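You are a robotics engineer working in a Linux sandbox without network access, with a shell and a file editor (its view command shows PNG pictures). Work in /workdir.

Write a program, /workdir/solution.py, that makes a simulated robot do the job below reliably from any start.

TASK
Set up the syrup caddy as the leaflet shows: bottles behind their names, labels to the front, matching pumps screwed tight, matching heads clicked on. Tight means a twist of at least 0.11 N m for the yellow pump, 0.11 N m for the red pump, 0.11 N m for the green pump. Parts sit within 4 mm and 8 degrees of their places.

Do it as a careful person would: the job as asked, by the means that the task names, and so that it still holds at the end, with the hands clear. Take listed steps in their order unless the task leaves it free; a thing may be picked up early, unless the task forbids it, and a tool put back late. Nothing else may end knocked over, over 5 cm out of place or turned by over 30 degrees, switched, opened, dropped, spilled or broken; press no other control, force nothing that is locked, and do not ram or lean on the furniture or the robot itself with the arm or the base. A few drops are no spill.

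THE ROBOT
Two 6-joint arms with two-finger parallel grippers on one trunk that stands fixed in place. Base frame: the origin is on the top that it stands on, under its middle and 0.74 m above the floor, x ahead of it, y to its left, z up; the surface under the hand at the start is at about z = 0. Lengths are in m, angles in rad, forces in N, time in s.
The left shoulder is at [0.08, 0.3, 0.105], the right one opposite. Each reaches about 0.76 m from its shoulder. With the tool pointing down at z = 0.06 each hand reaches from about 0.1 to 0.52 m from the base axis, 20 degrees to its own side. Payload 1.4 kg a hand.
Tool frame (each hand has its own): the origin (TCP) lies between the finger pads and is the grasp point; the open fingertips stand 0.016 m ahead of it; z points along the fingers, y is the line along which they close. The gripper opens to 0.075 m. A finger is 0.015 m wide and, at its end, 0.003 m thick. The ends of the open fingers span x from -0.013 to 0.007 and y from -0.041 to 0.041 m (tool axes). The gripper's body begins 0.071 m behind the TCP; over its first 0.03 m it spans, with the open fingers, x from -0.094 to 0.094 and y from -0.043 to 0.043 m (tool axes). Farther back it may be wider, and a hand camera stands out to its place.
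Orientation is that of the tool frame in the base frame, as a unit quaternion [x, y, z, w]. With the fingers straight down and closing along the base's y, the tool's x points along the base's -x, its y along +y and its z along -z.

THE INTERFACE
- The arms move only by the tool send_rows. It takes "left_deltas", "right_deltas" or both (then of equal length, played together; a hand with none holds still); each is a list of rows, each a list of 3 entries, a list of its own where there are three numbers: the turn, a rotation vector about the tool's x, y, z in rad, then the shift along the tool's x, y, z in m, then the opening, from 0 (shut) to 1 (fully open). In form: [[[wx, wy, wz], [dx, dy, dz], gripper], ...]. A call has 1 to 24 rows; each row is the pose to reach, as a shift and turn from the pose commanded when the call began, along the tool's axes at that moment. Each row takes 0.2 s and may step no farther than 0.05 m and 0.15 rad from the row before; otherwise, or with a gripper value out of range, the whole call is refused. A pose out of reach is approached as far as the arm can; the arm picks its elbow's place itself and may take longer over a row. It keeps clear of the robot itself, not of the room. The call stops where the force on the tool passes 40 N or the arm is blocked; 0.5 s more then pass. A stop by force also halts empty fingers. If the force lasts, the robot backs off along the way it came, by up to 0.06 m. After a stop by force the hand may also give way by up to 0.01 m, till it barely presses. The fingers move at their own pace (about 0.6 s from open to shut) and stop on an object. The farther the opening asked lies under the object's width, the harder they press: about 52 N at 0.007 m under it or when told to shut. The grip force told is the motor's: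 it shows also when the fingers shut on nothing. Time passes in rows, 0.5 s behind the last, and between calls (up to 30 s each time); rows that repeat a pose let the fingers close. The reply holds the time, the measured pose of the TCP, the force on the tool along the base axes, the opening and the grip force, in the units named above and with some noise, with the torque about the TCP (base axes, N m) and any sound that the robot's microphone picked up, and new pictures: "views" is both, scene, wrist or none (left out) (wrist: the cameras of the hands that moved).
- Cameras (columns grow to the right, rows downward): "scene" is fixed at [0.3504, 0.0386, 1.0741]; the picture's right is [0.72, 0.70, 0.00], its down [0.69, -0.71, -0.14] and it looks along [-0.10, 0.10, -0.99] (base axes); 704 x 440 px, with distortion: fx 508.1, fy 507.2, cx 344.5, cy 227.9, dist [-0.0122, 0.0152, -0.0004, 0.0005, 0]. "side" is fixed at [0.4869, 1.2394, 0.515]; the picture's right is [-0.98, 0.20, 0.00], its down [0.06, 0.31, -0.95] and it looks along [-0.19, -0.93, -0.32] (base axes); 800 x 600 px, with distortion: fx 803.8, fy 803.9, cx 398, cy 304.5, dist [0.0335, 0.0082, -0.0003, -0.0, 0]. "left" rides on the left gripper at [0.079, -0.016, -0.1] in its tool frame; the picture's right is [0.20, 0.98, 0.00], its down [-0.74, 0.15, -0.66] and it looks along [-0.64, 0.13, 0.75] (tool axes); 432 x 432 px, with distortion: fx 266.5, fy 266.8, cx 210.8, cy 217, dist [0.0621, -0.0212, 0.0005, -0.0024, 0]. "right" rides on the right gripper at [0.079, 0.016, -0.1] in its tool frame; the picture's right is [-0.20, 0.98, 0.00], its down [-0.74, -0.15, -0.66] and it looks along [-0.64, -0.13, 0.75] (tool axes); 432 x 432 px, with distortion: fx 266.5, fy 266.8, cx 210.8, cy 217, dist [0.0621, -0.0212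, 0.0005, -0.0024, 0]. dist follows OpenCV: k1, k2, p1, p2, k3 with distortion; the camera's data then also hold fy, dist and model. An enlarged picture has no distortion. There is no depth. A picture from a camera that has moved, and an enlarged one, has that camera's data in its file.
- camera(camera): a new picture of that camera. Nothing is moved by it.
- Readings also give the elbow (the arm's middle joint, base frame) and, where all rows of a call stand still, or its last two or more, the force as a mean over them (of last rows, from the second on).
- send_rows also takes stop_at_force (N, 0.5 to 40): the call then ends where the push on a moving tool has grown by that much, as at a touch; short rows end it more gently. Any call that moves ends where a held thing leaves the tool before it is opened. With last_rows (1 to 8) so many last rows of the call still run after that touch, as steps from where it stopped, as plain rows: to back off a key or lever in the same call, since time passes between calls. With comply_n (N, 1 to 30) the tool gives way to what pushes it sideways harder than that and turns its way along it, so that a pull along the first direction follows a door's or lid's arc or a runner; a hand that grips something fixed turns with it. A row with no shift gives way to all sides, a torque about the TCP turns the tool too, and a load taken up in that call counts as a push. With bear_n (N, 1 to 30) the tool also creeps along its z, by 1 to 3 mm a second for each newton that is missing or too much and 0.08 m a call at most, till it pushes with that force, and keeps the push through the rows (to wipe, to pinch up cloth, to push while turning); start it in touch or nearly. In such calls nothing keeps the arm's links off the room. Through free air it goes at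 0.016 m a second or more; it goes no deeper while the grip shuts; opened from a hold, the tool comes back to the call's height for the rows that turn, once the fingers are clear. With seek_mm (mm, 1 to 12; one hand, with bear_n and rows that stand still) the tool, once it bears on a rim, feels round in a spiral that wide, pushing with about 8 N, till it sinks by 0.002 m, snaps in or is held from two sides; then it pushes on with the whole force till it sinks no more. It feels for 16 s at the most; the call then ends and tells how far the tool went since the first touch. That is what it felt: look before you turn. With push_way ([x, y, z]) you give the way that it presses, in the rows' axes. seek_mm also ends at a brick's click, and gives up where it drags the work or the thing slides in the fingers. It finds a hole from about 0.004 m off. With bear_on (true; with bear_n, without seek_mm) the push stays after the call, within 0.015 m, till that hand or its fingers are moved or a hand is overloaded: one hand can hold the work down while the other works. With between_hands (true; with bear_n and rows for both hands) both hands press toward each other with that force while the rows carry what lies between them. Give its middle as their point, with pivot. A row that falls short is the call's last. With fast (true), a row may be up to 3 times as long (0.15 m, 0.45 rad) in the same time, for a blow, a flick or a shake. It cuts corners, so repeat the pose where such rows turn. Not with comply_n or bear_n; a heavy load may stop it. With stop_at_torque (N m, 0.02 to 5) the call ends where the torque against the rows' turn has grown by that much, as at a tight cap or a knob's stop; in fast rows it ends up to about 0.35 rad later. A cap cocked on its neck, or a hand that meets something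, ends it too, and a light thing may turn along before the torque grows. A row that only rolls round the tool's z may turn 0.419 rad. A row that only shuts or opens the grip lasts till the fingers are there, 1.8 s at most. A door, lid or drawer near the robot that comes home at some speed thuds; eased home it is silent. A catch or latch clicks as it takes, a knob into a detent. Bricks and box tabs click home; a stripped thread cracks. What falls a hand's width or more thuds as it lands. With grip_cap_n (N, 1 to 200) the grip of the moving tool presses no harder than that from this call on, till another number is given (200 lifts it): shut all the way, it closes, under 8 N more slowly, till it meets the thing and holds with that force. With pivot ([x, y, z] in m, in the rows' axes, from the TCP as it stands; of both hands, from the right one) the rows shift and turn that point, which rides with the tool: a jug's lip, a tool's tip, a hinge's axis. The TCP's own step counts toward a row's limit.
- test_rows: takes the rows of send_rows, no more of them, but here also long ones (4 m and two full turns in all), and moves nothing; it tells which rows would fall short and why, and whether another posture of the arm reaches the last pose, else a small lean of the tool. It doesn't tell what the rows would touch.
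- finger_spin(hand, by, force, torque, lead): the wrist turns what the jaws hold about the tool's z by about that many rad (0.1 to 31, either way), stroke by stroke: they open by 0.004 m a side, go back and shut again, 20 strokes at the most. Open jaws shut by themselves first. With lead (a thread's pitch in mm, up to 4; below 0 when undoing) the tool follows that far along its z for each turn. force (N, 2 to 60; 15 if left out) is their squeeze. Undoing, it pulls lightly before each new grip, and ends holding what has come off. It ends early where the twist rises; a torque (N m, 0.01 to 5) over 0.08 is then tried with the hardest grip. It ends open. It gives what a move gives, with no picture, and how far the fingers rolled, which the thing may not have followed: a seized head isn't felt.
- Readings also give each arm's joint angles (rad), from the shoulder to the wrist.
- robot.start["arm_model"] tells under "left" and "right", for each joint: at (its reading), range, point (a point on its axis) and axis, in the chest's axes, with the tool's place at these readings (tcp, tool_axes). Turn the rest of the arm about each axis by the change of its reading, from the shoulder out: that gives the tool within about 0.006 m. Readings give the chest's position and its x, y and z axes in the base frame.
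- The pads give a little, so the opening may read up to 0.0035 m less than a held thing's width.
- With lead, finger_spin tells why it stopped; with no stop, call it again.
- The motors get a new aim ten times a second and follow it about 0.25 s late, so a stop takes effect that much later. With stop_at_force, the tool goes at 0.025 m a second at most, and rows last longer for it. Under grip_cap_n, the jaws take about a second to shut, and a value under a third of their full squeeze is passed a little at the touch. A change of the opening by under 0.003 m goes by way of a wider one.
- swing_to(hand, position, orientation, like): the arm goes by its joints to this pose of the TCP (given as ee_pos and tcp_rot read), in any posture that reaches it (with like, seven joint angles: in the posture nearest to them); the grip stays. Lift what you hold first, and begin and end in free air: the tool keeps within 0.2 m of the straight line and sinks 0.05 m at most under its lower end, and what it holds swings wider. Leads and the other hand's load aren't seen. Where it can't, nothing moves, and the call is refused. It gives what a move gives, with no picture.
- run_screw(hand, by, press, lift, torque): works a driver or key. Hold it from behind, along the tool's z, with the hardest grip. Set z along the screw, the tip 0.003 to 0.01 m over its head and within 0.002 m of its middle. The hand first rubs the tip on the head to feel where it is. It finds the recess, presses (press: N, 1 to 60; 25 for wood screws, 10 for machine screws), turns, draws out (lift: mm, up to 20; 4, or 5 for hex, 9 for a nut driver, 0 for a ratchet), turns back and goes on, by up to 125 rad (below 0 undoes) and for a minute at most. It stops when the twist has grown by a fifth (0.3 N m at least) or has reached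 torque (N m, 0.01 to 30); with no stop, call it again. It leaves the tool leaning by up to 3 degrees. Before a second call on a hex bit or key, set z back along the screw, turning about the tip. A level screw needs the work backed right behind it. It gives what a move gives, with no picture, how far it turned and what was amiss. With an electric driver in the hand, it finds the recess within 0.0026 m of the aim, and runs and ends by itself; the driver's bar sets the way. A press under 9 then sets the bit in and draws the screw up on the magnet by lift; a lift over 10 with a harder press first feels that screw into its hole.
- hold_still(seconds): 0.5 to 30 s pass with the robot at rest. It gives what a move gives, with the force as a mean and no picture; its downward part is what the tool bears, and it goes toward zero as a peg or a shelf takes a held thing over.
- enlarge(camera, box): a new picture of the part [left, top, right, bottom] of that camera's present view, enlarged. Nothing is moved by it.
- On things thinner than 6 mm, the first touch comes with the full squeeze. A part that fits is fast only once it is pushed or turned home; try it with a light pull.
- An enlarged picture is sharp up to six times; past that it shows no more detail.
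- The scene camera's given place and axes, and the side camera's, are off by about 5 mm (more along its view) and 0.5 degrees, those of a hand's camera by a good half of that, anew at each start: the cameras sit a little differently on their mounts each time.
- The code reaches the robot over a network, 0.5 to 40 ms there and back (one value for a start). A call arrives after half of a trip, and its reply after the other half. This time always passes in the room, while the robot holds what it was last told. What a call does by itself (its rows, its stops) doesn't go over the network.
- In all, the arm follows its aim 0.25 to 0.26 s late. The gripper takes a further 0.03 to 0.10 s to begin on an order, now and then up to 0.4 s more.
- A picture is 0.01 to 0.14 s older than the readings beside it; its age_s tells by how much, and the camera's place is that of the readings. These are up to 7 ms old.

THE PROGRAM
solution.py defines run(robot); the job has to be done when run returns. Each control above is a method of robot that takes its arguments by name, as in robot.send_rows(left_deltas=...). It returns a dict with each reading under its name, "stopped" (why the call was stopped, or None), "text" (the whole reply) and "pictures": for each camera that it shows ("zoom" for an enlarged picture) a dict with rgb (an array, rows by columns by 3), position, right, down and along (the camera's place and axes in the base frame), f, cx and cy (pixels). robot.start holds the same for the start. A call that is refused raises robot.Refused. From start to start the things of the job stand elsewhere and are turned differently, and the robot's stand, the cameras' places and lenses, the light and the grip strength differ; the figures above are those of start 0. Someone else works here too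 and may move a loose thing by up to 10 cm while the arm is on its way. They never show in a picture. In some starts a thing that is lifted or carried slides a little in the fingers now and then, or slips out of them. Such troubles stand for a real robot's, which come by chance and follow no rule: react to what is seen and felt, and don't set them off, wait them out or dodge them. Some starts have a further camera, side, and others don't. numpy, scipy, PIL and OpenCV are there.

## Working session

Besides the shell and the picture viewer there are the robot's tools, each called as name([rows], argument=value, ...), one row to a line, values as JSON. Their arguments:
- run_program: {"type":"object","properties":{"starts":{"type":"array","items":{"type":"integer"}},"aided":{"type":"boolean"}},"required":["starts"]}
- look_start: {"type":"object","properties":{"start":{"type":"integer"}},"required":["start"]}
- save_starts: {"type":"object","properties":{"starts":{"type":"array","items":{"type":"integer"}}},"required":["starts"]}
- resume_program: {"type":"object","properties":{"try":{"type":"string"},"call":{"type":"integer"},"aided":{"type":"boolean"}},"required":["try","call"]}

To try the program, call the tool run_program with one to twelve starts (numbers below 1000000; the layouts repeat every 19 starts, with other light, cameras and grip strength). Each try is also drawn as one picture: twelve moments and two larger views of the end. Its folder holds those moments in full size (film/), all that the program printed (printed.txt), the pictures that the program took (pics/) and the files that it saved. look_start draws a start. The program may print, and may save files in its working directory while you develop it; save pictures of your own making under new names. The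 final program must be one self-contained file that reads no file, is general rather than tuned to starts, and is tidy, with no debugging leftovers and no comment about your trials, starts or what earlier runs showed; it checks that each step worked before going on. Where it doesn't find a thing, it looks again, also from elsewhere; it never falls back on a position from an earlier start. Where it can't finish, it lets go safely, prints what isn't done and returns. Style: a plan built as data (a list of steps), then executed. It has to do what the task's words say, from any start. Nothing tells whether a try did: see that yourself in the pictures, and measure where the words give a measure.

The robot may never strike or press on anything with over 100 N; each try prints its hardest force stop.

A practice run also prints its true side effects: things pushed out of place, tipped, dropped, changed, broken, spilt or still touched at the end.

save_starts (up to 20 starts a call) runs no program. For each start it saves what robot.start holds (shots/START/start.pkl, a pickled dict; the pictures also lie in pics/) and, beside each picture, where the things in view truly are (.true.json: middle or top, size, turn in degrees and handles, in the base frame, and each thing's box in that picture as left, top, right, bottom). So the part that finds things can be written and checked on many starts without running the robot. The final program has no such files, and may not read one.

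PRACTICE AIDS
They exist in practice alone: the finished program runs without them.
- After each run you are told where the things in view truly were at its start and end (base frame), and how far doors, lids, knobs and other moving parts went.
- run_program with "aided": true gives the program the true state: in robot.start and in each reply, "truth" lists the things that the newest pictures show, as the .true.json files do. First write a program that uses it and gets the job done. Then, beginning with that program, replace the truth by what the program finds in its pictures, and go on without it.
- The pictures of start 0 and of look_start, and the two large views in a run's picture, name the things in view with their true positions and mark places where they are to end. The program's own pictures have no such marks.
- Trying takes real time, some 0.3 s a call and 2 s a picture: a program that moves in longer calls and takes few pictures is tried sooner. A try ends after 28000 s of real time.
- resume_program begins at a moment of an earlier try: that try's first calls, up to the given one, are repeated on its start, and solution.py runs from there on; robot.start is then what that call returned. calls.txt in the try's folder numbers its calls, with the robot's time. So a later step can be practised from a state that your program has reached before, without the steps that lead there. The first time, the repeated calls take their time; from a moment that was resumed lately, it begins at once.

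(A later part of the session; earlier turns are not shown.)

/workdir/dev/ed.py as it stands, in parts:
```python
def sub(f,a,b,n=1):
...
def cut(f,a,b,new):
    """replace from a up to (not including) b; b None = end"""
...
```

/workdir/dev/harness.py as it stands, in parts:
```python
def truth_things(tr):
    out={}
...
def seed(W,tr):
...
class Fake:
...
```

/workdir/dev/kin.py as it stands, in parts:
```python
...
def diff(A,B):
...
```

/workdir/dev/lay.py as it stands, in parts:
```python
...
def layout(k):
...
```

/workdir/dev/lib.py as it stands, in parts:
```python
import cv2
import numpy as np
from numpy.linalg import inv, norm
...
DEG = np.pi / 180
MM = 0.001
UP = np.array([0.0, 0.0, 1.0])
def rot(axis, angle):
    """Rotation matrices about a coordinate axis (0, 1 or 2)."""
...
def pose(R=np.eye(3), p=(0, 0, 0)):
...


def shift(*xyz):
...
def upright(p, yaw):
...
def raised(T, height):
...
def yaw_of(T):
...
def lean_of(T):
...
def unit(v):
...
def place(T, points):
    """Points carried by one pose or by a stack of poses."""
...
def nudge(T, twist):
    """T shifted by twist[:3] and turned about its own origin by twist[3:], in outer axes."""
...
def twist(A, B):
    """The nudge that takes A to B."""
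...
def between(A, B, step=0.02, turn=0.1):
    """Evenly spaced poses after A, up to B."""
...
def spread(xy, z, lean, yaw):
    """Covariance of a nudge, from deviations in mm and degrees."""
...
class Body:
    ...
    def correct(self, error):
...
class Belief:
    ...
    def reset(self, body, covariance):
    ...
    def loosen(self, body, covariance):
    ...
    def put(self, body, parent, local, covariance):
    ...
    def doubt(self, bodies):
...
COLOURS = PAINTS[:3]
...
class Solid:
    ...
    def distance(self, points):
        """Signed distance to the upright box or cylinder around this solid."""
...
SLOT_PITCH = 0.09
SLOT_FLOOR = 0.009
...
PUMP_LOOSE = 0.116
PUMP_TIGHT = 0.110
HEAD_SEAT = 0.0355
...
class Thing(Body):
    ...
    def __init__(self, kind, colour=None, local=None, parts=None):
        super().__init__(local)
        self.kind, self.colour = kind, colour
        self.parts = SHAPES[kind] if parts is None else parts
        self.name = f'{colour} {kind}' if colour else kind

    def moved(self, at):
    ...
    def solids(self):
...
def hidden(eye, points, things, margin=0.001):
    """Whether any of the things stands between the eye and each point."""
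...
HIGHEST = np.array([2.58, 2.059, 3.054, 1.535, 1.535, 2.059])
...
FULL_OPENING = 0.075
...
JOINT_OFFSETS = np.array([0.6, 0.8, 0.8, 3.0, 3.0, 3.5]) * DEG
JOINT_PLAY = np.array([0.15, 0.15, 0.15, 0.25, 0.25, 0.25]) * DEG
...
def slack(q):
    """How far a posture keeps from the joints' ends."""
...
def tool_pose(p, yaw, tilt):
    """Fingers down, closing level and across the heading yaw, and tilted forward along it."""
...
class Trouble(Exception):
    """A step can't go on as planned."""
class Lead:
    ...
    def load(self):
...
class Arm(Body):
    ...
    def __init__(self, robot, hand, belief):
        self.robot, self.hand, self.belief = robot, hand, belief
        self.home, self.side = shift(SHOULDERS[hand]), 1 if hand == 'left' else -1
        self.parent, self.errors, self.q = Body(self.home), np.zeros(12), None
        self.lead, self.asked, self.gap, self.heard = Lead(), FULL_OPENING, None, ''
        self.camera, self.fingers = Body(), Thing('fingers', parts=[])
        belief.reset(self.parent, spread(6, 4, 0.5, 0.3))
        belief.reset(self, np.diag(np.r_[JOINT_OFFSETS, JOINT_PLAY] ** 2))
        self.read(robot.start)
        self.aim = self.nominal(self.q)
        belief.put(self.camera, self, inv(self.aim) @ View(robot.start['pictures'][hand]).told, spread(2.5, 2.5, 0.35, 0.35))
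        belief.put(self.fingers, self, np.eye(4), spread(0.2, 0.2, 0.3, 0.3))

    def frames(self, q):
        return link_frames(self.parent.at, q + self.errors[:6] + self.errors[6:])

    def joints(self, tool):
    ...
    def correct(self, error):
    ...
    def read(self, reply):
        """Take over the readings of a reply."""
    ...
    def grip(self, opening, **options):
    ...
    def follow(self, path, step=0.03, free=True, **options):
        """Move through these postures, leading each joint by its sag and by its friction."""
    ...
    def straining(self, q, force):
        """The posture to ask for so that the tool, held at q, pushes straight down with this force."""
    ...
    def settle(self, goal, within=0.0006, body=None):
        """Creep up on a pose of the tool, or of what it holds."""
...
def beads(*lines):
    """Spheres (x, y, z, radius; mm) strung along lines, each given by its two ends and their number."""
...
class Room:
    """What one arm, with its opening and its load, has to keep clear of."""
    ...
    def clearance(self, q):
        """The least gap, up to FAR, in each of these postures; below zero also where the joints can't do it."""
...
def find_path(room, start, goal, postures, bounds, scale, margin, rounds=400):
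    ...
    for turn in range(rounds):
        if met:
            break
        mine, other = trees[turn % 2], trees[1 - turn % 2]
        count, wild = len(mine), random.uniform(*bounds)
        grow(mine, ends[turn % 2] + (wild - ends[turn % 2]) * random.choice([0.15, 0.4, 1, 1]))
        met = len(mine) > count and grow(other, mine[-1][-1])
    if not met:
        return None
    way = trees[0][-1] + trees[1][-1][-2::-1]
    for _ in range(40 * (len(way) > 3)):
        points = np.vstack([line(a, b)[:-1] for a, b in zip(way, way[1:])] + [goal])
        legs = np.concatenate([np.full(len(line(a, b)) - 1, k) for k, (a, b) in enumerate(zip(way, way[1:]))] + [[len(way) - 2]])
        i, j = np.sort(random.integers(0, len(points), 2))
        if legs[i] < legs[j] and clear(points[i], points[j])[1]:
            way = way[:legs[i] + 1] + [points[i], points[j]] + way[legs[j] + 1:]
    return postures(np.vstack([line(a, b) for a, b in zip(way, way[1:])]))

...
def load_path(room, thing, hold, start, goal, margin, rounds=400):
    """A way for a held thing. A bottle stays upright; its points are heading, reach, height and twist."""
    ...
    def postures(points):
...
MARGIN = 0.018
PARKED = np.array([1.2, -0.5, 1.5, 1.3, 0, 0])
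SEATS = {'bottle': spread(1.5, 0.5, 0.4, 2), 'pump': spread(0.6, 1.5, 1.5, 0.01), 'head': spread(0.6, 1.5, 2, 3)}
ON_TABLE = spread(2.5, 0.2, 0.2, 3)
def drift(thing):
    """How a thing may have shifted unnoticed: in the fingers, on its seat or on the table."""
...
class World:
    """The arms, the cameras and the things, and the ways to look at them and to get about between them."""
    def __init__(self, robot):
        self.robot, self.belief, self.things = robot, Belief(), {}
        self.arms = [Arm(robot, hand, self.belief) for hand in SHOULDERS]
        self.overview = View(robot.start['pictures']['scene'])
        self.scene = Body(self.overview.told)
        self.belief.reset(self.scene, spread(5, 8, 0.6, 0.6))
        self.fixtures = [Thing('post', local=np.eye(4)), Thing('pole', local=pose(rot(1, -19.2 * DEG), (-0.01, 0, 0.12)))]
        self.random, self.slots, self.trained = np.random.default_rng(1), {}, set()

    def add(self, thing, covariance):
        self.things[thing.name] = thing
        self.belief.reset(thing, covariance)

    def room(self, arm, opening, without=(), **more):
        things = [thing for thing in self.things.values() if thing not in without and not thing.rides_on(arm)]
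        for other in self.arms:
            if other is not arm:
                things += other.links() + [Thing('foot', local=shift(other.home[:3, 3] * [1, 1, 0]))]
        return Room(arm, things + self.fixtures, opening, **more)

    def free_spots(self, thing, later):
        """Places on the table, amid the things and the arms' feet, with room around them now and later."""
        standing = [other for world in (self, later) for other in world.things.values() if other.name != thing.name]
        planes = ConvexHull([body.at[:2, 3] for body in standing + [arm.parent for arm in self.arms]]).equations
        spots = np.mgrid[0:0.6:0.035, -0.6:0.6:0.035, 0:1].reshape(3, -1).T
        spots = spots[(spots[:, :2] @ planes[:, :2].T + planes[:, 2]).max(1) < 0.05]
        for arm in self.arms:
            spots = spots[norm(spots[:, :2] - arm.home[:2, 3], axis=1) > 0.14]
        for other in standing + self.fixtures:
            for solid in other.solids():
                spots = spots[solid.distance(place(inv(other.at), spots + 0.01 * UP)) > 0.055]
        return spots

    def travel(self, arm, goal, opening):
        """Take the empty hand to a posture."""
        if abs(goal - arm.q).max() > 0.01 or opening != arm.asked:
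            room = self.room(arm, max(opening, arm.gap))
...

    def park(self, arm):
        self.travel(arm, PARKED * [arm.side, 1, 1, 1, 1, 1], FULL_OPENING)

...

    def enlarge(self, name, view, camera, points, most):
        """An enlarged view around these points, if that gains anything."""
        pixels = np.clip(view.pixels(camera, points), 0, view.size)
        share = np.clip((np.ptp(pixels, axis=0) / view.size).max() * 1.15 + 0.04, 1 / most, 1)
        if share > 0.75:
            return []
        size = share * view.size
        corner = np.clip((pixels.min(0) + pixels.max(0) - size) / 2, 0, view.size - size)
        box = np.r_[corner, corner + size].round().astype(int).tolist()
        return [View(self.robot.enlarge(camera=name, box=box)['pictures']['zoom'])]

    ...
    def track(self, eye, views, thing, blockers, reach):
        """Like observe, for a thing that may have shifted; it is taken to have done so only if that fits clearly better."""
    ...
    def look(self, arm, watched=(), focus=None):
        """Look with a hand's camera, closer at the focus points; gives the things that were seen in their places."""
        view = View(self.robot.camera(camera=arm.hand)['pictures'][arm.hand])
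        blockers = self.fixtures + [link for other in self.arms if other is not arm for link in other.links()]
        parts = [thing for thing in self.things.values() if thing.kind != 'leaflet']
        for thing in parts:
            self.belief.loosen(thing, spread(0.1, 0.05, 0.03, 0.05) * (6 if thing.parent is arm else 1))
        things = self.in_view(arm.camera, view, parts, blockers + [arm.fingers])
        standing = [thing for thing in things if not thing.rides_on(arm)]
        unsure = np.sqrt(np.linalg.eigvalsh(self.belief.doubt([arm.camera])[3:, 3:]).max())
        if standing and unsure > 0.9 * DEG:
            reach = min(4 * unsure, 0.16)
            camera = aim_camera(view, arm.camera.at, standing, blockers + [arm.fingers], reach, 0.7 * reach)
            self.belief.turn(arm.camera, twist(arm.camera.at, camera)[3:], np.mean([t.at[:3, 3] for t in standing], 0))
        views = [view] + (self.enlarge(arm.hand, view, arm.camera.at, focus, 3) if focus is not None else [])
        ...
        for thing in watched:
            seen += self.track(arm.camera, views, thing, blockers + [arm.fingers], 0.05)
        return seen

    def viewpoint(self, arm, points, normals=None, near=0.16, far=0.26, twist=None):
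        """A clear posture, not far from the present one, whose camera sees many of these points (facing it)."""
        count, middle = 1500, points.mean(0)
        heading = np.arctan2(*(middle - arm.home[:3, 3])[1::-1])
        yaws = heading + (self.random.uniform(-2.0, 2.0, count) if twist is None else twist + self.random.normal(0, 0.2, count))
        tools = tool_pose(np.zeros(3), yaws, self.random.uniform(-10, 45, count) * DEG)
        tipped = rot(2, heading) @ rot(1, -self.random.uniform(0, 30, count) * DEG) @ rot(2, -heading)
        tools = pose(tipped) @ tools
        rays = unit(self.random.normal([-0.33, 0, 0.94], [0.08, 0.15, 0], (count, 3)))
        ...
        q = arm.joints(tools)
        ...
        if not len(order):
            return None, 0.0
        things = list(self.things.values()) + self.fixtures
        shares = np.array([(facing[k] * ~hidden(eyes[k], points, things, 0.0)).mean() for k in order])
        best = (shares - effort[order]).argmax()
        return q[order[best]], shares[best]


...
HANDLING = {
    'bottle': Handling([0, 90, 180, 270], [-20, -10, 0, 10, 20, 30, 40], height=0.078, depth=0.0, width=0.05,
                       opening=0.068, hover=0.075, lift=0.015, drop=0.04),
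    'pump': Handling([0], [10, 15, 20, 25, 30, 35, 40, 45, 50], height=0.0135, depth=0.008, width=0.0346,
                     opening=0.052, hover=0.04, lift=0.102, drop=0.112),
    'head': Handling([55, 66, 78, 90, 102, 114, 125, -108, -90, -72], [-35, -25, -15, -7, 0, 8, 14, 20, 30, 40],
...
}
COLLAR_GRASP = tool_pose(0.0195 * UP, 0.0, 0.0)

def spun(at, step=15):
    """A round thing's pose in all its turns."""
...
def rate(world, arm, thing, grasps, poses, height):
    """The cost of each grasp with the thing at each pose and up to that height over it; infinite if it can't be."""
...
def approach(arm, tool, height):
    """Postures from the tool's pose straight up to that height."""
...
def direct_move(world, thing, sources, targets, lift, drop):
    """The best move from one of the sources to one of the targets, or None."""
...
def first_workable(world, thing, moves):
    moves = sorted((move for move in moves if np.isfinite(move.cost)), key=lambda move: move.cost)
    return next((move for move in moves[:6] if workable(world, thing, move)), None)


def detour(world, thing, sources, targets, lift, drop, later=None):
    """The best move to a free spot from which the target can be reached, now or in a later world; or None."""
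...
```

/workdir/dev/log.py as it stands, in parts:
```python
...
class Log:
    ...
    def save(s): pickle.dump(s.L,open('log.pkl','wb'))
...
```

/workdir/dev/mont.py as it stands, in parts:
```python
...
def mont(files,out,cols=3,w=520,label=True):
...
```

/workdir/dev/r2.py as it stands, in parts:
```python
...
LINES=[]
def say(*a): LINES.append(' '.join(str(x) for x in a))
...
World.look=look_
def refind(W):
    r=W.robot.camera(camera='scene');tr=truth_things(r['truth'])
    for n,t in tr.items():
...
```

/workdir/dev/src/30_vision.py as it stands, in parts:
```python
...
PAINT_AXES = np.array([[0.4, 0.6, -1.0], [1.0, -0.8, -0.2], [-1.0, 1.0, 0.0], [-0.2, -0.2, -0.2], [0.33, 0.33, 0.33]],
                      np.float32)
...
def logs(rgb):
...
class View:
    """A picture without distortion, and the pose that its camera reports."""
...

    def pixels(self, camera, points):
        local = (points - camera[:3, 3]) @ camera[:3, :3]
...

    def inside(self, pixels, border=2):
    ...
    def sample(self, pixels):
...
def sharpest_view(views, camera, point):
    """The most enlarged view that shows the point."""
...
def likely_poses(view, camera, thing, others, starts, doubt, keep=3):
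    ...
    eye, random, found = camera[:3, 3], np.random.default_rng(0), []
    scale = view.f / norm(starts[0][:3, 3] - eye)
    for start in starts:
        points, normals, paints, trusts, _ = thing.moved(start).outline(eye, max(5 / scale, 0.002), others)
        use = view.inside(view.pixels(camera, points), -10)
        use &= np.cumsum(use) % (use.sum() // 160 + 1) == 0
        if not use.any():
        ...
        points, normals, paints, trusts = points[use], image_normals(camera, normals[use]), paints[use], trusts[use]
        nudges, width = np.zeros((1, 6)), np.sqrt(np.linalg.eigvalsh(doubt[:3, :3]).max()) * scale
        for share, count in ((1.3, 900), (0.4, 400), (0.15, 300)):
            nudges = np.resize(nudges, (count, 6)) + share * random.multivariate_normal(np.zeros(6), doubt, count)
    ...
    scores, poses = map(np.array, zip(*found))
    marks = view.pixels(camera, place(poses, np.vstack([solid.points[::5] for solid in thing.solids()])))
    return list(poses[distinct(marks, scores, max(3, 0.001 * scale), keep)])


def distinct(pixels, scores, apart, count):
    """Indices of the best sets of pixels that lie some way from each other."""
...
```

```bash
cd /workdir/dev; python3 - <<'EOF'
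from ed import *
sub('00_head.py','import cv2\n','import copy\nfrom collections import Counter, namedtuple\nfrom itertools import permutations\n\nimport cv2\n')
# ---- views
sub('30_vision.py','''    def pixels(self, camera, points):''','''    def remade(self, rgb, f, centre):
        view = copy.copy(self)
        view.rgb, view.f, view.centre, view.size, view.slopes = rgb, f, centre, np.array(rgb.shape[1::-1]), {}
        view.smooth = cv2.GaussianBlur(rgb.astype(np.float32), (0, 0), 0.8)
        return view

    def around(self, pixels, border):
        """The part of the view around these pixels."""
        low = np.clip(pixels.min(0) - border, 0, self.size - 8).astype(int)
        high = np.clip(pixels.max(0) + border, low + 8, self.size).astype(int)
        return self.remade(self.rgb[low[1]:high[1], low[0]:high[0]], self.f, self.centre - low)

    def patched(self, parts, zoom):
        """The view blown up, with enlarged views of its parts laid over it."""
        rgb = cv2.resize(self.rgb, None, fx=zoom, fy=zoom, interpolation=cv2.INTER_CUBIC)
        f, centre = self.f * zoom, (self.centre + 0.5) * zoom - 0.5
        for part in parts:
            warp = np.c_[np.eye(2) * f / part.f, centre - part.centre * f / part.f]
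            cv2.warpAffine(part.rgb, warp, rgb.shape[1::-1], rgb, cv2.INTER_LINEAR, cv2.BORDER_TRANSPARENT)
        return self.remade(rgb, f, centre)

    def pixels(self, camera, points):''')
sub('30_vision.py','''    scale = view.f / norm(starts[0][:3, 3] - eye)
''','''    scale = view.f / norm(starts[0][:3, 3] - eye)
    marks = np.vstack([solid.points[::5] for solid in thing.solids()])
    width = np.sqrt(np.linalg.eigvalsh(doubt[:3, :3]).max()) * scale
    view = view.around(view.pixels(camera, place(np.array(starts), marks)).reshape(-1, 2), 4 * width + 30)
''')
sub('30_vision.py',"        nudges, width = np.zeros((1, 6)), np.sqrt(np.linalg.eigvalsh(doubt[:3, :3]).max()) * scale\n","        nudges = np.zeros((1, 6))\n")
sub('30_vision.py','''    marks = view.pixels(camera, place(poses, np.vstack([solid.points[::5] for solid in thing.solids()])))
    return list(poses[distinct(marks, scores, max(3, 0.001 * scale), keep)])''','''    return list(poses[distinct(view.pixels(camera, place(poses, marks)), scores, max(3, 0.001 * scale), keep)])''')
open('src/35_reading.py','w').write('''

# ---------------------------------------------------------------- reading labels and names

LABELLED, BLANK = 0.25, 0.15
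HUES = np.array([[0.25, 1.0], [1.15, 0.15], [-0.55, 0.45], [0.05, 0.05]])


def face_colours(views, camera, at, depth, xs, zs, others):
    """The colours on a grid (mm) over the face toward -y of a frame, or None if the views don't show it well."""
    x, z = np.meshgrid(xs, zs)
    points = place(at, np.c_[x.ravel(), np.full(x.size, -depth), z.ravel()] * MM)
    view, eye = sharpest_view(views, camera, points.mean(0)), camera[:3, 3]
    pixels = view.pixels(camera, points)
    if unit(eye - points.mean(0)) @ -at[:3, 1] < 0.25 or norm(pixels[-len(xs)] - pixels[0]) < 0.35 * np.ptp(zs):
        return None
    if (view.inside(pixels) & ~hidden(eye, points, others, 0.002)).mean() < 0.85:
        return None
    return logs(view.sample(pixels.reshape(*x.shape, 2)))


def label_score(views, camera, bottle, face, others):
    """How much a face of the bottle looks like a white field between two coloured bands; nan if it isn't seen."""
    at = bottle.at @ pose(rot(2, face * np.pi / 2))
    colours = face_colours(views, camera, at, 25, np.arange(-14, 15, 2), np.arange(30, 76), others)
    if colours is None:
        return np.nan
    tone = np.convolve(np.median(colours @ PAINT_AXES[COLOURS.index(bottle.colour)], 1), np.ones(3) / 3, 'same')
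    slips = np.arange(-3, 4)
    return np.minimum(tone[6 + slips] - tone[13 + slips], tone[40 + slips] - tone[33 + slips]).max()


def hue_of(colours):
    """The index of the nearest of the three colours and grey, for logarithms of red, green and blue."""
    return norm(-np.diff(colours)[..., None, :] - HUES, axis=-1).argmin(-1)


def plate_colours(views, camera, caddy, side, others):
    """What each of the three places for a name shows on one long side of the caddy: a hue, or -1 if it isn't seen."""
    at = caddy.at @ pose(rot(2, side * np.pi))
    found = [face_colours(views, camera, at, 40, np.arange(-32, 33, 4) + x, np.arange(12, 31, 2), others) for x in (-90, 0, 90)]
    return np.array([-1 if colours is None else np.bincount(hue_of(colours).ravel()).argmax() for colours in found])
''')
# ---- world
sub('60_world.py',"        self.random, self.slots, self.trained = np.random.default_rng(1), {}, set()\n",
"""        self.random, self.trained, self.done = np.random.default_rng(1), set(), set()
        self.slots, self.plates, self.faces = {}, np.full((2, 3), -1), {}
""")
cut('60_world.py','    def add(','    def room(','''    def add(self, thing, covariance):
        """Take up a thing that was found; what was known of it before no longer counts."""
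        known = self.things.setdefault(thing.name, thing)
        self.belief.put(known, None, thing.at, covariance)
        self.forget(known)

    def forget(self, thing):
        self.done = {(act, name) for act, name in self.done if name != thing.name}
        self.faces[thing.name] = np.full(4, np.nan)

    def lose(self, thing):
        self.belief.put(thing, None, thing.at, ON_TABLE)
        self.forget(thing)
        del self.things[thing.name]

    def need(self, name):
        if name not in self.things:
            raise Trouble(f'the {name} has not been found')
        return self.things[name]

    def load_of(self, arm):
        return next((thing for thing in self.things.values() if thing.parent is arm), None)

    def nearest_arm(self, thing):
        return min(self.arms, key=lambda arm: norm(thing.at[:2, 3] - arm.home[:2, 3]))

''')
cut('60_world.py','    def park(','    def enlarge','''    def park(self, arm, heading=PARKED[0]):
        self.travel(arm, np.r_[arm.side * heading, PARKED[1:]], FULL_OPENING)

    def make_ready(self, arm):
        """Park the other arm and, the first time, learn this arm's errors from a few looks in different postures."""
        for other in self.arms:
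            if other is not arm:
                self.park(other)
        if arm in self.trained:
            return
        mark = min((self.need('caddy'), self.need('stand')), key=lambda t: norm(t.at[:2, 3] - arm.home[:2, 3]))
        top, sightings = mark.solids()[0], 0
        points = place(mark.at, top.centre + top.half * [[-0.8, 0, 1.1], [0, 0, 1.1], [0.8, 0, 1.1]])
        for turn in (0.0, 1.2, -1.2, 0.6, -0.6):
            posture = self.viewpoint(arm, points, near=0.22, far=0.3, turn=turn)
            if posture is not None and sightings < 3:
                self.travel(arm, posture, FULL_OPENING)
                sightings += mark in self.look(arm, focus=place(arm.at, np.array([[0, -0.045, 0.02], [0, 0.045, -0.02]])))
        if sightings < 2:
            arm.forget_errors()
            raise Trouble(f'the {arm.hand} hand does not see the {mark.name}')
        self.trained.add(arm)

''')
sub('60_world.py','''            seen += self.track(arm.camera, views, thing, blockers + [arm.fingers], 0.05)
        return seen
''','''            seen += self.track(arm.camera, views, thing, blockers + [arm.fingers], 0.05)
        for thing in seen:
            others = [other for other in self.things.values() if other is not thing] + blockers + [arm.fingers]
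            if thing.kind == 'bottle' and thing.parent is not arm:
                scores = [label_score(views, arm.camera.at, thing, face, others) for face in range(4)]
                self.faces[thing.name] = np.fmax(self.faces[thing.name], scores)
            elif thing.kind == 'caddy':
                plates = np.array([plate_colours(views, arm.camera.at, thing, side, others) for side in range(2)])
                self.plates = np.where(plates < 0, self.plates, plates)
        return seen
''')
sub('60_world.py','far=0.26, twist=None','far=0.26, turn=None')
sub('60_world.py','if twist is None else twist +','if turn is None else turn +')
sub('60_world.py','            return None, 0.0\n','            return None\n')
sub('60_world.py','        return q[order[best]], shares[best]\n','        return q[order[best]] if shares[best] > 0 else None\n')
sub('40_arm.py',"        belief.reset(self, np.diag(np.r_[JOINT_OFFSETS, JOINT_PLAY] ** 2))\n        self.read(robot.start)\n","        belief.reset(self, np.eye(12))\n        self.read(robot.start)\n        self.forget_errors()\n")
sub('40_arm.py',"    def frames(self, q):","""    def forget_errors(self):
        self.belief.reset(self, np.diag(np.r_[JOINT_OFFSETS, JOINT_PLAY] ** 2))
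        self.correct(-self.errors)

    def frames(self, q):""")
open('src/65_survey.py','w').write('''

# ---------------------------------------------------------------- finding the things

def scene_views(world):
    """The scene camera's picture, and the same made sharper from enlarged parts."""
    view, parts = View(world.robot.camera(camera='scene')['pictures']['scene']), []
    reach = view.pixels(world.scene.at, np.mgrid[0:0.61:0.03, -0.6:0.61:0.03, 0:1].reshape(3, -1).T)
    for cell in np.ndindex(3, 3):
        low, high = view.size * cell // 3, view.size * np.add(cell, 1) // 3
        if ((reach >= low) & (reach < high)).all(1).any():
            parts.append(View(world.robot.enlarge(camera='scene', box=np.r_[low, high].tolist())['pictures']['zoom']))
    return view, view.patched(parts, 3)
''')
# ---- grasps
sub('70_grasps.py','lift=0.102','lift=0.104')
sub('70_grasps.py','COLLAR_GRASP = tool_pose(0.0195 * UP, 0.0, 0.0)','COLLAR_GRASPS = tool_pose(0.0118 * UP, 0.0, np.array([0, 8, 16, 24]) * DEG) @ shift(0, 0, -0.008)')
sub('70_grasps.py','''    moves = sorted((move for move in moves if np.isfinite(move.cost)), key=lambda move: move.cost)
''','''    moves = sorted((move for move in moves if np.isfinite(move.cost)), key=lambda move: move.cost + 0.1 * world.random.random())
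''')
EOF
cat > src/80_job.py <<'EOF'


# ---------------------------------------------------------------- taking, carrying and setting down

def corners(thing):
    return place(thing.at, np.vstack([solid.points for solid in thing.solids()]))


def level(at):
    return upright(at[:3, 3], yaw_of(at))


def seat(world, thing):
    """What the thing belongs on, and its pose there."""
    caddy = world.need('caddy')
    if thing.kind == 'bottle':
        return caddy, shift(world.slots[thing.colour], 0, SLOT_FLOOR)
    if thing.kind == 'pump':
        return world.need(f'{thing.colour} bottle'), shift(0, 0, PUMP_LOOSE)
    pump = world.need(f'{thing.colour} pump')
    return pump, upright(HEAD_SEAT * UP, yaw_of(caddy.at) - yaw_of(pump.at))


def seat_pose(world, thing):
    base, local = seat(world, thing)
    return level(base.at @ local)


def errand(world, thing):
    """The poses in which the thing may be taken and set on its seat, and the heights that free it from both."""
    handling = HANDLING[thing.kind]
    sources, targets = (spun(at) if thing.kind == 'pump' else at[None] for at in (level(thing.at), seat_pose(world, thing)))
    return sources, targets, handling.lift if thing.at[2, 3] < 0.004 or thing.kind == 'pump' else handling.drop, handling.drop


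def holds(arm, thing):
    return -0.0045 < arm.gap - HANDLING[thing.kind].width < 0.002


def see(world, arm, things, focus=None):
    """Look at these things with the hand's camera; they have to be near where they were thought to be."""
    for _ in range(2):
        seen = world.look(arm, things, np.vstack([corners(thing) for thing in things]) if focus is None else focus)
        missed = [thing for thing in things if thing not in seen]
        if not missed:
            return
        for thing in missed:
            world.belief.loosen(thing, 4 * drift(thing))
    raise Trouble(f'the {missed[0].name} is not where it was thought to be')


def take(world, thing, move):
    """Grasp the thing and lift it clear of what it stood on."""
    arm, handling = move.arm, HANDLING[thing.kind]
    world.make_ready(arm)
    grasp = inv(thing.at) @ move.source @ move.grasp
    world.travel(arm, approach(arm, thing.at @ grasp, handling.hover)[-1], handling.opening)
    see(world, arm, [thing])
    way_down = approach(arm, thing.at @ grasp, handling.hover)[::-1]
    if world.room(arm, handling.opening, without=[thing]).clearance(way_down[:-2]).min() < 0.002:
        raise Trouble(f'the hand does not get down to the {thing.name}')
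    arm.follow(way_down[:-2], 0.02)
    see(world, arm, [thing])
    arm.settle(thing.at @ grasp, 0.0012)
    between_pads = twist(np.eye(4), inv(arm.at) @ thing.at @ grasp) * [1, 0, 1, 0, 1, 0]
    arm.grip(0.0, grip_cap_n=200)
    if not holds(arm, thing):
        raise Trouble(f'the fingers missed the {thing.name}')
    thing.origin = level(thing.at @ grasp @ inv(move.grasp)), move.lift
    world.belief.put(thing, arm, nudge(np.eye(4), between_pads) @ inv(move.grasp), spread(0.6, 0.6, 0.6, 0.6))
    arm.follow(arm.joints(raised(arm.at, np.linspace(0, move.lift, 12))), 0.015)
    see(world, arm, [thing])


def carry(world, arm, thing, goal):
    """Take the held thing to a pose in free air."""
    room = world.room(arm, arm.gap, load=thing, hold=thing.local)
    for margin in (MARGIN, MARGIN / 2, MARGIN / 4):
        path = load_path(room, thing, thing.local, thing.at, goal, margin)
        if path is not None:
            return arm.follow(path, 0.025)
    raise Trouble(f'there is no clear way for the {thing.name}')


def lower(arm, thing, goal, force=0.0):
    """Move the held thing straight to a pose; tells how far it stayed above it."""
    path = arm.joints(between(thing.at, goal, 0.004) @ inv(thing.local))
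    if slack(path).min() < 0:
        raise Trouble(f'the arm does not reach with the {thing.name}')
    arm.follow(np.vstack([path, arm.straining(path[-1], force)]), 0.008, free=False)
    return thing.at[2, 3] - goal[2, 3]


def feel_way(arm, thing, goal, radius, wag):
    """Let the held thing, resting on a rim, circle and wag about its goal so that it finds the way down."""
    turns = np.linspace(0, 6 * np.pi, 60)
    width = np.minimum(turns / turns[-1] * 1.5, (turns[-1] - turns) / 1.5).clip(0, 1)
    circles = np.c_[radius * np.cos(turns), radius * np.sin(turns), np.zeros((60, 3)), wag * np.sin(1.7 * turns)]
    arm.follow(arm.joints(nudge(goal, circles * width[:, None]) @ inv(thing.local)), 0.6 * radius, free=False)
    say('   feel', thing.name, round(1000 * (thing.at[2, 3] - goal[2, 3]), 1))
    return thing.at[2, 3] - goal[2, 3]


def let_go(world, arm, thing, base, local, covariance):
    handling = HANDLING[thing.kind]
    arm.grip(handling.opening)
    world.belief.put(thing, base, local, covariance)
    world.belief.loosen(world.things['caddy'], spread(0.7, 0, 0, 0.3))
    arm.follow(approach(arm, arm.at, handling.hover), 0.02)


def set_down(world, arm, thing, spot, drop):
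    """Leave the held thing on a free place."""
    carry(world, arm, thing, raised(spot, drop))
    world.look(arm, [thing], corners(thing))
    lower(arm, thing, raised(spot, -0.0015))
    let_go(world, arm, thing, None, spot, drift(thing.moved(spot)))


def shift_aside(world, thing, move):
    take(world, thing, move)
    set_down(world, move.arm, thing, move.target, move.drop)
    see(world, move.arm, [thing])


def bring(world, thing):
    """Get the thing into a hand and over its seat, setting it down on the way if the grasp has to change."""
    for _ in range(3):
        move = direct_move(world, thing, *errand(world, thing))
        if move:
            take(world, thing, move)
            carry(world, move.arm, thing, raised(move.target, move.drop))
            return move.arm
        move = detour(world, thing, *errand(world, thing))
        if not move:
            break
        shift_aside(world, thing, move)
    raise Trouble(f'no hand can take the {thing.name} to its place')


def line_up(world, arm, thing, height, within, focus=None):
    """Bring the held thing exactly over its seat, watching both; gives a function for the poses over that seat."""
    def over(gap):
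        at = raised(seat_pose(world, thing), gap)
        return upright(at[:3, 3], yaw_of(thing.at)) if thing.kind == 'pump' else at

    for _ in range(4):
        see(world, arm, [thing, seat(world, thing)[0]], focus)
        miss = twist(thing.at, over(height))
        if slack(arm.joints(over(height) @ inv(thing.local))) < 0:
            raise Trouble(f'the arm does not reach with the {thing.name}')
        arm.settle(over(height), within, thing)
        if norm(miss[:3]) < 0.0025 and norm(miss[3:]) < 1.5 * DEG:
            break
    return over


def inspect(world, thing, points, normals):
    """Look at these points on a thing's sides with the hand that gets the best view of them."""
    for arm in sorted(world.arms, key=lambda arm: arm is not world.nearest_arm(thing)):
        for far in (0.26, 0.36):
            posture = world.viewpoint(arm, points, normals, far=far)
            if posture is not None:
                world.make_ready(arm)
                world.travel(arm, posture, FULL_OPENING)
                return see(world, arm, [thing])
    raise Trouble(f'no hand gets a view of the {thing.name}')


def free_hand(world, arm):
    """Put back what the hand holds, or leave it on what lies below, and raise the hand."""
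    thing = world.load_of(arm)
    if thing and arm.gap > 0.004:
        spot, lift = thing.origin
        try:
            room = world.room(arm, arm.gap, load=thing, hold=thing.local)
            way_up = arm.joints(raised(arm.at, np.linspace(0, HANDLING[thing.kind].drop, 30)))
            way_up = way_up[:(slack(np.vstack([way_up, HIGHEST])) > 0).argmin()]
            if len(way_up):
                arm.follow(way_up[:np.minimum(room.clearance(way_up), 0.006).argmax() + 1], 0.01)
            return set_down(world, arm, thing, spot, lift)
        except Trouble:
            if thing.parent is arm:
                try:
                    arm.follow(approach(arm, arm.at, min(-corners(thing)[:, 2].min(), 0) - 0.002), 0.005, False, stop_at_force=5)
                except Trouble:
                    pass
    if thing and thing.parent is arm:
        world.lose(thing)
    if arm.asked < arm.gap - 0.002:
        arm.grip(min(arm.gap + 0.018, FULL_OPENING))
    if arm.at[2, 3] < 0.2:
        arm.follow(approach(arm, arm.at, 0.05), 0.02)


# ---------------------------------------------------------------- the steps of the job

THREAD_PITCH = 0.003
RUNNING_TWIST = 0.15
FINAL_TWIST = 0.25


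def clear_view(world, _):
    """Draw both arms up, in and aside, out of the scene camera's way."""
    for arm in world.arms:
        arm.follow(approach(arm, arm.at, 0.07), 0.02)
        arm.follow(np.array([np.r_[arm.q[0], PARKED[1:]], PARKED * [arm.side, 1, 1, 1, 1, 1]]))


def find_everything(world, _):
    survey(world)
    for name in NAMES:
        world.need(name)


def read_names(world, name):
    """Learn from the caddy's plates which side is its front, and which bottle belongs where."""
    caddy = world.need(name)
    world.plates[:] = -1
    world.make_ready(world.nearest_arm(caddy))
    for _ in range(5):
        for side, hues in enumerate(world.plates):
            orders = [order for order in permutations(range(3)) if ((hues == order) | (hues < 0)).all()]
            if len(orders) == 1:
                world.turn_frame(caddy, side * np.pi)
                world.slots = {COLOURS[hue]: (k - 1) * SLOT_PITCH for k, hue in enumerate(orders[0])}
                return
        sides = [side for side in range(2) if (world.plates[side] == len(COLOURS)).sum() < 2] or [0, 1]
        frames = caddy.at @ pose(rot(2, np.array(sides) * np.pi))
        points = place(frames, np.array([[x, -0.042, 0.021] for x in (-SLOT_PITCH, 0, SLOT_PITCH)]))
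        inspect(world, caddy, points.reshape(-1, 3), np.repeat(-frames[:, :3, 1], 3, 0))
    raise Trouble('the names on the caddy could not be read')


def find_label(world, bottle, by_sight):
    """Turn the bottle's frame so that its front is the label: the face that shows it, or the last one left."""
    for _ in range(6):
        scores = world.faces[bottle.name]
        left = np.flatnonzero(~(scores < BLANK))
        if (scores > LABELLED).any() or len(left) == 1 and not by_sight:
            face = left[np.nan_to_num(scores[left]).argmax()]
            world.faces[bottle.name] = np.roll(scores, -face)
            return world.turn_frame(bottle, face * np.pi / 2)
        if not len(left):
            scores[:], left = np.nan, np.arange(4)
        frames = bottle.at @ pose(rot(2, left * np.pi / 2))
        points = place(frames, np.array([[x, -0.027, z] for x in (-0.012, 0.012) for z in (0.034, 0.072)]))
        inspect(world, bottle, points.reshape(-1, 3), np.repeat(-frames[:, :3, 1], 4, 0))
    raise Trouble(f'the label of the {bottle.name} could not be found')


def free_head(world, name):
    """Move a head to open ground if the filled caddy would keep the hands from it."""
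    later = copy.copy(world)
    later.things = {thing.name: thing.moved(thing.at) for thing in world.things.values()}
    for thing in [later.need(f'{colour} {kind}') for kind in ('bottle', 'pump') for colour in COLOURS]:
        thing.local = seat_pose(later, thing)
    head, task = world.need(name), errand(later, later.need(name))
    if not direct_move(later, later.things[name], *task):
        move = detour(world, head, *task, later)
        if move:
            shift_aside(world, head, move)


def stand_bottle(world, name):
    bottle = world.need(name)
    find_label(world, bottle, False)
    arm = bring(world, bottle)
    for _ in range(3):
        over = line_up(world, arm, bottle, 0.034, 0.0006, corners(bottle))
        entered = lower(arm, bottle, over(0.018)) < 0.005 or feel_way(arm, bottle, over(0.021), 0.004, 5 * DEG) < 0.0035
        if entered and lower(arm, bottle, over(-0.002)) < 0.007:
            break
        lower(arm, bottle, over(0.038))
    else:
        raise Trouble(f'the {name} does not go into its pocket')
    let_go(world, arm, bottle, *seat(world, bottle), SEATS['bottle'])
    see(world, arm, [bottle])
    find_label(world, bottle, True)
    check_seated(world, bottle)


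def check_seated(world, thing):
    miss = twist(seat(world, thing)[1], thing.local)
    if norm(miss[:3]) > 0.004 or norm(miss[3:]) > 7 * DEG:
        raise Trouble(f'the {thing.name} does not sit right')


def insert_pump(world, name):
    pump = world.need(name)
    arm = bring(world, pump)
    over = line_up(world, arm, pump, 0.106, 0.0012)
    if lower(arm, pump, over(0.04)) > 0.006:
        raise Trouble(f'the {name} does not go into the neck')
    for _ in range(3):
        see(world, arm, [pump])
        arm.settle(over(0.03), 0.0008, pump)
        if lower(arm, pump, over(-0.002)) < 0.006 or feel_way(arm, pump, over(0.001), 0.003, 0) < 0.003:
            break
        lower(arm, pump, over(0.034))
    else:
        raise Trouble(f'the {name} does not come down on the neck')
    let_go(world, arm, pump, *seat(world, pump), SEATS['pump'])
    see(world, arm, [pump])


def stroke_for(world, pump):
    """The arm and the grasp that turn the collar farthest, and the grasp's headings from first to last."""
    strokes = []
    for arm in world.arms:
        x, y, _ = pump.at[:3, 3] - arm.home[:3, 3]
        headings = np.arctan2(y, x) + np.arange(105, -106, -7.5) * DEG
        costs = rate(world, arm, pump, COLLAR_GRASPS, upright(pump.at[:3, 3] - 0.005 * UP, headings), 0.012)
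        for k, able in enumerate(np.isfinite(costs)):
            runs = np.split(np.arange(len(able)), np.flatnonzero(np.diff(able)) + 1)
            strokes += [(len(run) - 4 * k - 20 * np.hypot(x, y), arm, COLLAR_GRASPS[k], headings[run])
                        for run in runs if able[run[0]] and len(run) > 4]
    if not strokes:
        raise Trouble(f'no hand can turn the {pump.name}')
    return max(strokes, key=lambda stroke: stroke[0])[1:]


def screw_pump(world, name):
    """Turn the collar stroke by stroke, until it is down and resists the final twist."""
    pump, handling = world.need(name), HANDLING['pump']
    arm, grasp, headings = stroke_for(world, pump)
    first, span = headings[0], np.ptp(headings)

    def tools(turned):
        return raised(upright(pump.at[:3, 3], first - turned) @ grasp, -turned * THREAD_PITCH / (2 * np.pi))

    def turn(**options):
        """One clockwise stroke; tells whether the twist stopped it, and how far it went."""
        path = [arm.straining(q, 2.0) for q in arm.joints(tools(np.linspace(0, span, 30)))]
        try:
            arm.follow(np.array(path), free=False, **options)
            resisted = False
        except Trouble:
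            resisted = 'torque' in (arm.reply['stopped'] or '')
            if not resisted:
                raise
        return resisted, (first - yaw_of(arm.at @ inv(grasp)) + 0.5) % (2 * np.pi) - 0.5

    world.make_ready(arm)
    world.travel(arm, approach(arm, tools(0.0), handling.hover)[-1], handling.opening)
    see(world, arm, [pump])
    arm.follow(approach(arm, tools(0.0), handling.hover)[::-1], 0.02)
    resisted, tight = False, False
    for _ in range(int(7 * np.pi / span) + 3):
        world.belief.loosen(pump, spread(0.3, 1.0, 0.7, 0))
        see(world, arm, [pump])
        arm.settle(tools(0.0), 0.0008)
        last = resisted or pump.local[2, 3] < PUMP_TIGHT + 0.0008
        arm.grip(0.0, grip_cap_n=200 if last else 20)
        if not holds(arm, pump):
            raise Trouble(f'the fingers missed the {name}')
        resisted, turned = turn(step=0.007, stop_at_torque=FINAL_TWIST) if last else turn(step=0.018, stop_at_torque=RUNNING_TWIST)
        say('   stroke', last, resisted, round(turned / DEG), round(pump.local[2, 3] * 1000, 1), round(lean_of(-arm.at) / DEG))
        tight = last and resisted
        arm.grip(handling.opening, grip_cap_n=200)
        if not tight:
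            arm.follow(arm.joints(tools(np.linspace(turned, 0, 30))), 0.02)
        pump.local[2, 3] = max(pump.local[2, 3] - turned * THREAD_PITCH / (2 * np.pi), PUMP_TIGHT)
        if tight:
            break
    world.belief.loosen(pump, spread(0.3, 1.0, 0.7, 0))
    see(world, arm, [pump])
    arm.follow(approach(arm, arm.at, handling.hover), 0.02)
    if not tight or pump.local[2, 3] > PUMP_TIGHT + 0.002:
        raise Trouble(f'the {name} does not screw down tight')


def click_head(world, name):
    head = world.need(name)
    pump = seat(world, head)[0]
    arm = bring(world, head)
    for force in (14, 18, 22):
        top = corners(pump)[corners(pump)[:, 2] > pump.at[2, 3] - 0.001]
        over = line_up(world, arm, head, 0.014, 0.0004, np.vstack([corners(head), top]))
        lower(arm, head, over(0.007))
        gap = lower(arm, head, over(0.0), force)
        say('   press', round(gap * 1000, 1), arm.heard)
        snapped = 'snap' in arm.heard
        lower(arm, head, over(0.0))
        if snapped:
            break
        lower(arm, head, over(0.016))
    else:
        raise Trouble(f'the {name} does not click on')
    let_go(world, arm, head, *seat(world, head), SEATS['head'])
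    see(world, arm, [head])
    check_seated(world, head)
EOF
cat > src/90_plan.py <<'EOF'


# ---------------------------------------------------------------- the plan

# Steps run in the order of their stages; after names the act and the thing that have to be done first.
Step = namedtuple('Step', 'stage words act name after')
PLAN = [
    Step(0, 'clear the view', clear_view, None, None),
    Step(1, 'find everything', find_everything, None, None),
    Step(2, 'read the names on the caddy', read_names, 'caddy', None),
    *[Step(3, f'get the {c} head within reach', free_head, f'{c} head', (read_names, 'caddy')) for c in COLOURS],
    *[Step(4, f'stand the {c} bottle behind its name', stand_bottle, f'{c} bottle', (read_names, 'caddy')) for c in COLOURS],
    *[step for c in COLOURS for step in (
        Step(5, f'put the {c} pump into its bottle', insert_pump, f'{c} pump', (stand_bottle, f'{c} bottle')),
        Step(5, f'screw the {c} pump tight', screw_pump, f'{c} pump', (insert_pump, f'{c} pump')))],
    *[Step(6, f'click the {c} head on', click_head, f'{c} head', (screw_pump, f'{c} pump')) for c in COLOURS],
]
TRIES = 4


def recover(world):
    """Empty and park the hands, then see anew where everything is."""
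    for act in [lambda arm=arm: free_hand(world, arm) for arm in world.arms] + [lambda: survey(world)]:
        try:
            act()
        except (Trouble, world.robot.Refused) as trouble:
            print(f'While clearing up: {trouble}.')


def execute(world):
    tries = Counter()
    while True:
        ready = [step for step in PLAN if (step.act, step.name) not in world.done and tries[step] < TRIES
                 and (step.after is None or step.after in world.done)]
        if not ready:
            break
        step = min(ready, key=lambda step: (step.stage, tries[step]))
        tries[step] += 1
        say('STEP', step.words, len(world.robot.L))
        try:
            step.act(world, step.name)
            world.done.add((step.act, step.name))
        except (Trouble, world.robot.Refused) as trouble:
            print(f'Could not {step.words}: {trouble}.', len(world.robot.L))
            say('TROUBLE', trouble)
            recover(world)
    for arm in world.arms:
        world.park(arm)
    left = [step.words for step in PLAN if (step.act, step.name) not in world.done and step.act is not free_head]
    print('Not done: ' + '; '.join(left) + '.' if left else 'The caddy is set up.')
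EOF
python3 - <<'EOF'
from ed import *
sub('60_world.py','    def need(self','''    def turn_frame(self, thing, angle):
        """Call another side of a symmetric thing its front; nothing moves by it."""
        turn = pose(rot(2, angle))
        thing.local = thing.local @ turn
        for other in self.things.values():
            if other.parent is thing:
                other.local = turn.T @ other.local

    def need(self''')
sub('65_survey.py','def scene_views',"""NAMES = ['leaflet', 'caddy', 'stand'] + [f'{colour} {kind}' for kind in ('bottle', 'pump', 'head') for colour in COLOURS]


def scene_views""")
sub('20_shapes.py',"        self.name = f'{colour} {kind}' if colour else kind\n","        self.name, self.origin = f'{colour} {kind}' if colour else kind, None\n")
cut('r2.py','def refind',None,'''def survey(W):
    for arm in W.arms: W.park(arm)
    n=len(W.robot.L);scene_views(W);tr=truth_things(W.robot.L[n][2]['truth'])
    if not W.things: tr={**truth_things(W.robot.start['truth']),**tr}
    for n,t in tr.items():
        o=W.things.get(n)
        if o is None or norm((o.at-t.at)[:3,3])>.006 or (t.tilt or 0)>8 and n!='leaflet':
            if len(W.robot.L)>25: print('  FOUND',n,(t.at[:3,3]*1000).round(),'tilt',t.tilt,'was',o and (o.at[:3,3]*1000).round(),len(W.robot.L))
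            if (t.tilt or 0)>8 and n!='leaflet':
                if o: W.lose(o)
                continue
            if t.kind in('bottle','caddy'): t.local=t.local@pose(rot(2,W.random.integers(4)*np.pi/(2 if t.kind=='bottle' else 1)))
            W.add(t,spread(2,0.3,0.2,1.5) if t.kind!='pump' else spread(2,.6,1,.01))
def run(robot):
    R=Log(robot);W=World(R)
    try: execute(W)
    except Exception: print(traceback.format_exc()[-600:])
    finally:
        R.save();open('say.txt','w').write(re.sub(r'(?<=\\[) +| +(?= )|(?<=\\d)\\.(?=[ \\]])','','\\n'.join(LINES)))
''')
EOF
python3 build.py log.py harness.py r2.py; cat > p3.py <<'EOF'
# blind retreat clearance, and strokes, for all layouts
import sys,pickle,time,os;os.chdir('/workdir');sys.path.insert(0,'dev')
from lib import *
from lay import layout
exec(open('dev/harness.py').read())
for k in range(19):
    W=World(Fake(pickle.load(open(f'shots/{k}/start.pkl','rb'))));seed(W,layout(k).values());s=''
    for a in W.arms:
        up=approach(a,a.at,.07);P=np.vstack([up,np.linspace(up[-1],np.r_[up[-1][0],PARKED[1:]],30),np.linspace(np.r_[up[-1][0],PARKED[1:]],PARKED*[a.side,1,1,1,1,1],30)])
        c=W.room(a,.075).clearance(P)*1000;s+=' %s start %3.0f up %3.0f in %3.0f swing %3.0f'%(a.hand[0],c[0],c[:len(up)].min(),c[len(up):-30].min(),c[-30:].min())
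    for a in W.arms: a.q=PARKED*[a.side,1,1,1,1,1];a.correct(0)
    W.slots=dict(zip(COLOURS,(-.09,0,.09)))
    for kind in('bottle','pump'):
        for c in COLOURS: t=W.things[f'{c} {kind}'];t.local=seat_pose(W,t)
    for c in COLOURS:
        a,g,h=stroke_for(W,W.things[f'{c} pump']);s+=' %s%.0f/%.0f'%(a.hand[0],lean_of(-g)/DEG,np.ptp(h)/DEG)
    print(k,s)
EOF
python3 p3.py
```

```text
0  l start   4 up   4 in  50 swing  50 r start  11 up   7 in  19 swing  50 l0/210 l0/210 l0/210
1  l start  21 up  21 in  50 swing  50 r start  50 up  50 in  50 swing  50 r0/210 r0/210 r0/210
2  l start  12 up  12 in  50 swing  50 r start  11 up  11 in  50 swing  50 l8/210 l0/210 l0/210
3  l start  25 up  25 in  50 swing  50 r start  50 up  50 in  50 swing  50 l0/210 l0/210 l0/210
4  l start  50 up  50 in  50 swing  50 r start  50 up  50 in  50 swing  50 l0/210 l0/210 l0/210
5  l start  47 up  47 in  50 swing  50 r start   7 up   7 in  45 swing  50 l0/210 l0/210 l0/210
6  l start  48 up  48 in  50 swing  50 r start  13 up  13 in  49 swing  50 l0/210 l0/210 l0/210
7  l start  43 up  43 in  50 swing  50 r start  47 up  42 in  50 swing  50 l8/210 l0/210 l0/210
8  l start  46 up  46 in  50 swing  50 r start  41 up  41 in  50 swing  50 l0/210 l0/210 l0/210
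9  l start  26 up  26 in  50 swing  50 r start  22 up  22 in  50 swing  50 l0/210 l0/210 l0/210
10  l start  25 up  25 in  50 swing  50 r start  19 up  19 in  36 swing  50 l8/210 l0/210 l0/210
11  l start   7 up   7 in  50 swing  50 r start  32 up  32 in  50 swing  50 l8/210 l0/210 l0/210
12  l start  47 up  47 in  50 swing  50 r start  20 up  20 in  50 swing  50 l8/210 l0/210 l0/210
13  l start  34 up  34 in  50 swing  50 r start  -8 up -18 in -15 swing  50 l0/210 l0/210 l0/210
14  l start   2 up   2 in  50 swing  50 r start  50 up  50 in  50 swing  50 l8/180 l0/210 l0/210
15  l start   4 up   4 in  50 swing  50 r start  50 up  50 in  50 swing  50 l0/210 l0/210 l0/210
16  l start  28 up  28 in  50 swing  50 r start  10 up  10 in  50 swing  50 l0/210 l0/210 l0/210
17  l start  32 up  32 in  50 swing  50 r start  43 up  43 in  50 swing  50 l0/210 l0/210 l0/210
18  l start  47 up  47 in  50 swing  50 r start  17 up  17 in  43 swing  50 l0/210 l0/210 l0/210
```

```bash
cd /workdir; ls shots/13/pics shots/32/pics; cat > dev/t.py <<'EOF'
import sys,pickle,time,os;os.chdir('/workdir');sys.path.insert(0,'dev')
from lib import *
from lay import layout
from mont import mont
exec(open('dev/harness.py').read())
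np.set_printoptions(precision=3,suppress=True,linewidth=170)
ims=[]
for k in(13,32):
    st=pickle.load(open(f'shots/{k}/start.pkl','rb'));W=World(Fake(st));seed(W,layout(13).values());a=W.arms[1]
    Lf=W.things['leaflet'];print(layout(13)['syrup leaflet'],st['right_ee_pos'])
    r=Room(a,[Lf],.075);fr=a.frames(a.q)
    for kk,sp in r.beads.items():
        c=place(fr[kk],sp[:,:3]);loc=place(inv(Lf.at),c);d=Lf.solids()[0].distance(loc)-sp[:,3];j=d.argmin();print(kk,d[j],sp[j],loc[j])
    for c in('scene','right'):
        v=View(st['pictures'][c]);im=v.rgb[...,::-1].copy();cv2.polylines(im,[v.pixels(v.told,place(Lf.at,np.array([[-.21,0,0],[.21,0,0],[.21,0,.305],[-.21,0,.305]]))).astype(int)],True,(255,0,255));ims.append(im)
mont(ims,'dev/m.png',2,700)
EOF
python3 dev/t.py
```

```text
shots/13/pics:
000_left.json
000_left.png
000_left.true.json
000_right.json
000_right.png
000_right.true.json
000_scene.json
000_scene.png
000_scene.true.json
000_side.json
000_side.png
000_side.true.json

shots/32/pics:
000_left.json
000_left.png
000_left.true.json
000_right.json
000_right.png
000_right.true.json
000_scene.json
000_scene.png
000_scene.true.json
000_side.json
000_side.png
000_side.true.json
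{'name': 'syrup leaflet', 'centre': [0.463, -0.088, 0.133], 'size': [0.42, 0.193, 0.265], 'yaw': -136.0, 'tilt': 0, 'foot_top_z': [0.0, 0.265], 'box': [-14, 184, 29, 257]} [0.3962, -0.2989, 0.1292]
1 0.17808941042465648 [0.    0.    0.    0.046] [ 0.423 -0.07   0.081]
2 0.06335521409599945 [0.245 0.    0.06  0.042] [ 0.251 -0.055  0.385]
3 0.0015676940377671936 [ 0.     0.    -0.074  0.038] [ 0.225 -0.001  0.341]
6 -0.007976994858305685 [-0.044  0.    -0.14   0.033] [0.216 0.018 0.326]
{'name': 'syrup leaflet', 'centre': [0.463, -0.088, 0.133], 'size': [0.42, 0.193, 0.265], 'yaw': -136.0, 'tilt': 0, 'foot_top_z': [0.0, 0.265], 'box': [-14, 184, 29, 257]} [0.3062, -0.2962, 0.2931]
1 0.17798773873382717 [0.    0.    0.    0.046] [ 0.423 -0.07   0.081]
2 0.24750485518967766 [0.245 0.    0.06  0.042] [ 0.314 -0.191  0.496]
3 0.1779036375103159 [ 0.     0.    -0.074  0.038] [ 0.288 -0.138  0.452]
6 0.04339570895789071 [-0.005  0.039  0.015  0.002] [ 0.222 -0.043  0.302]
```

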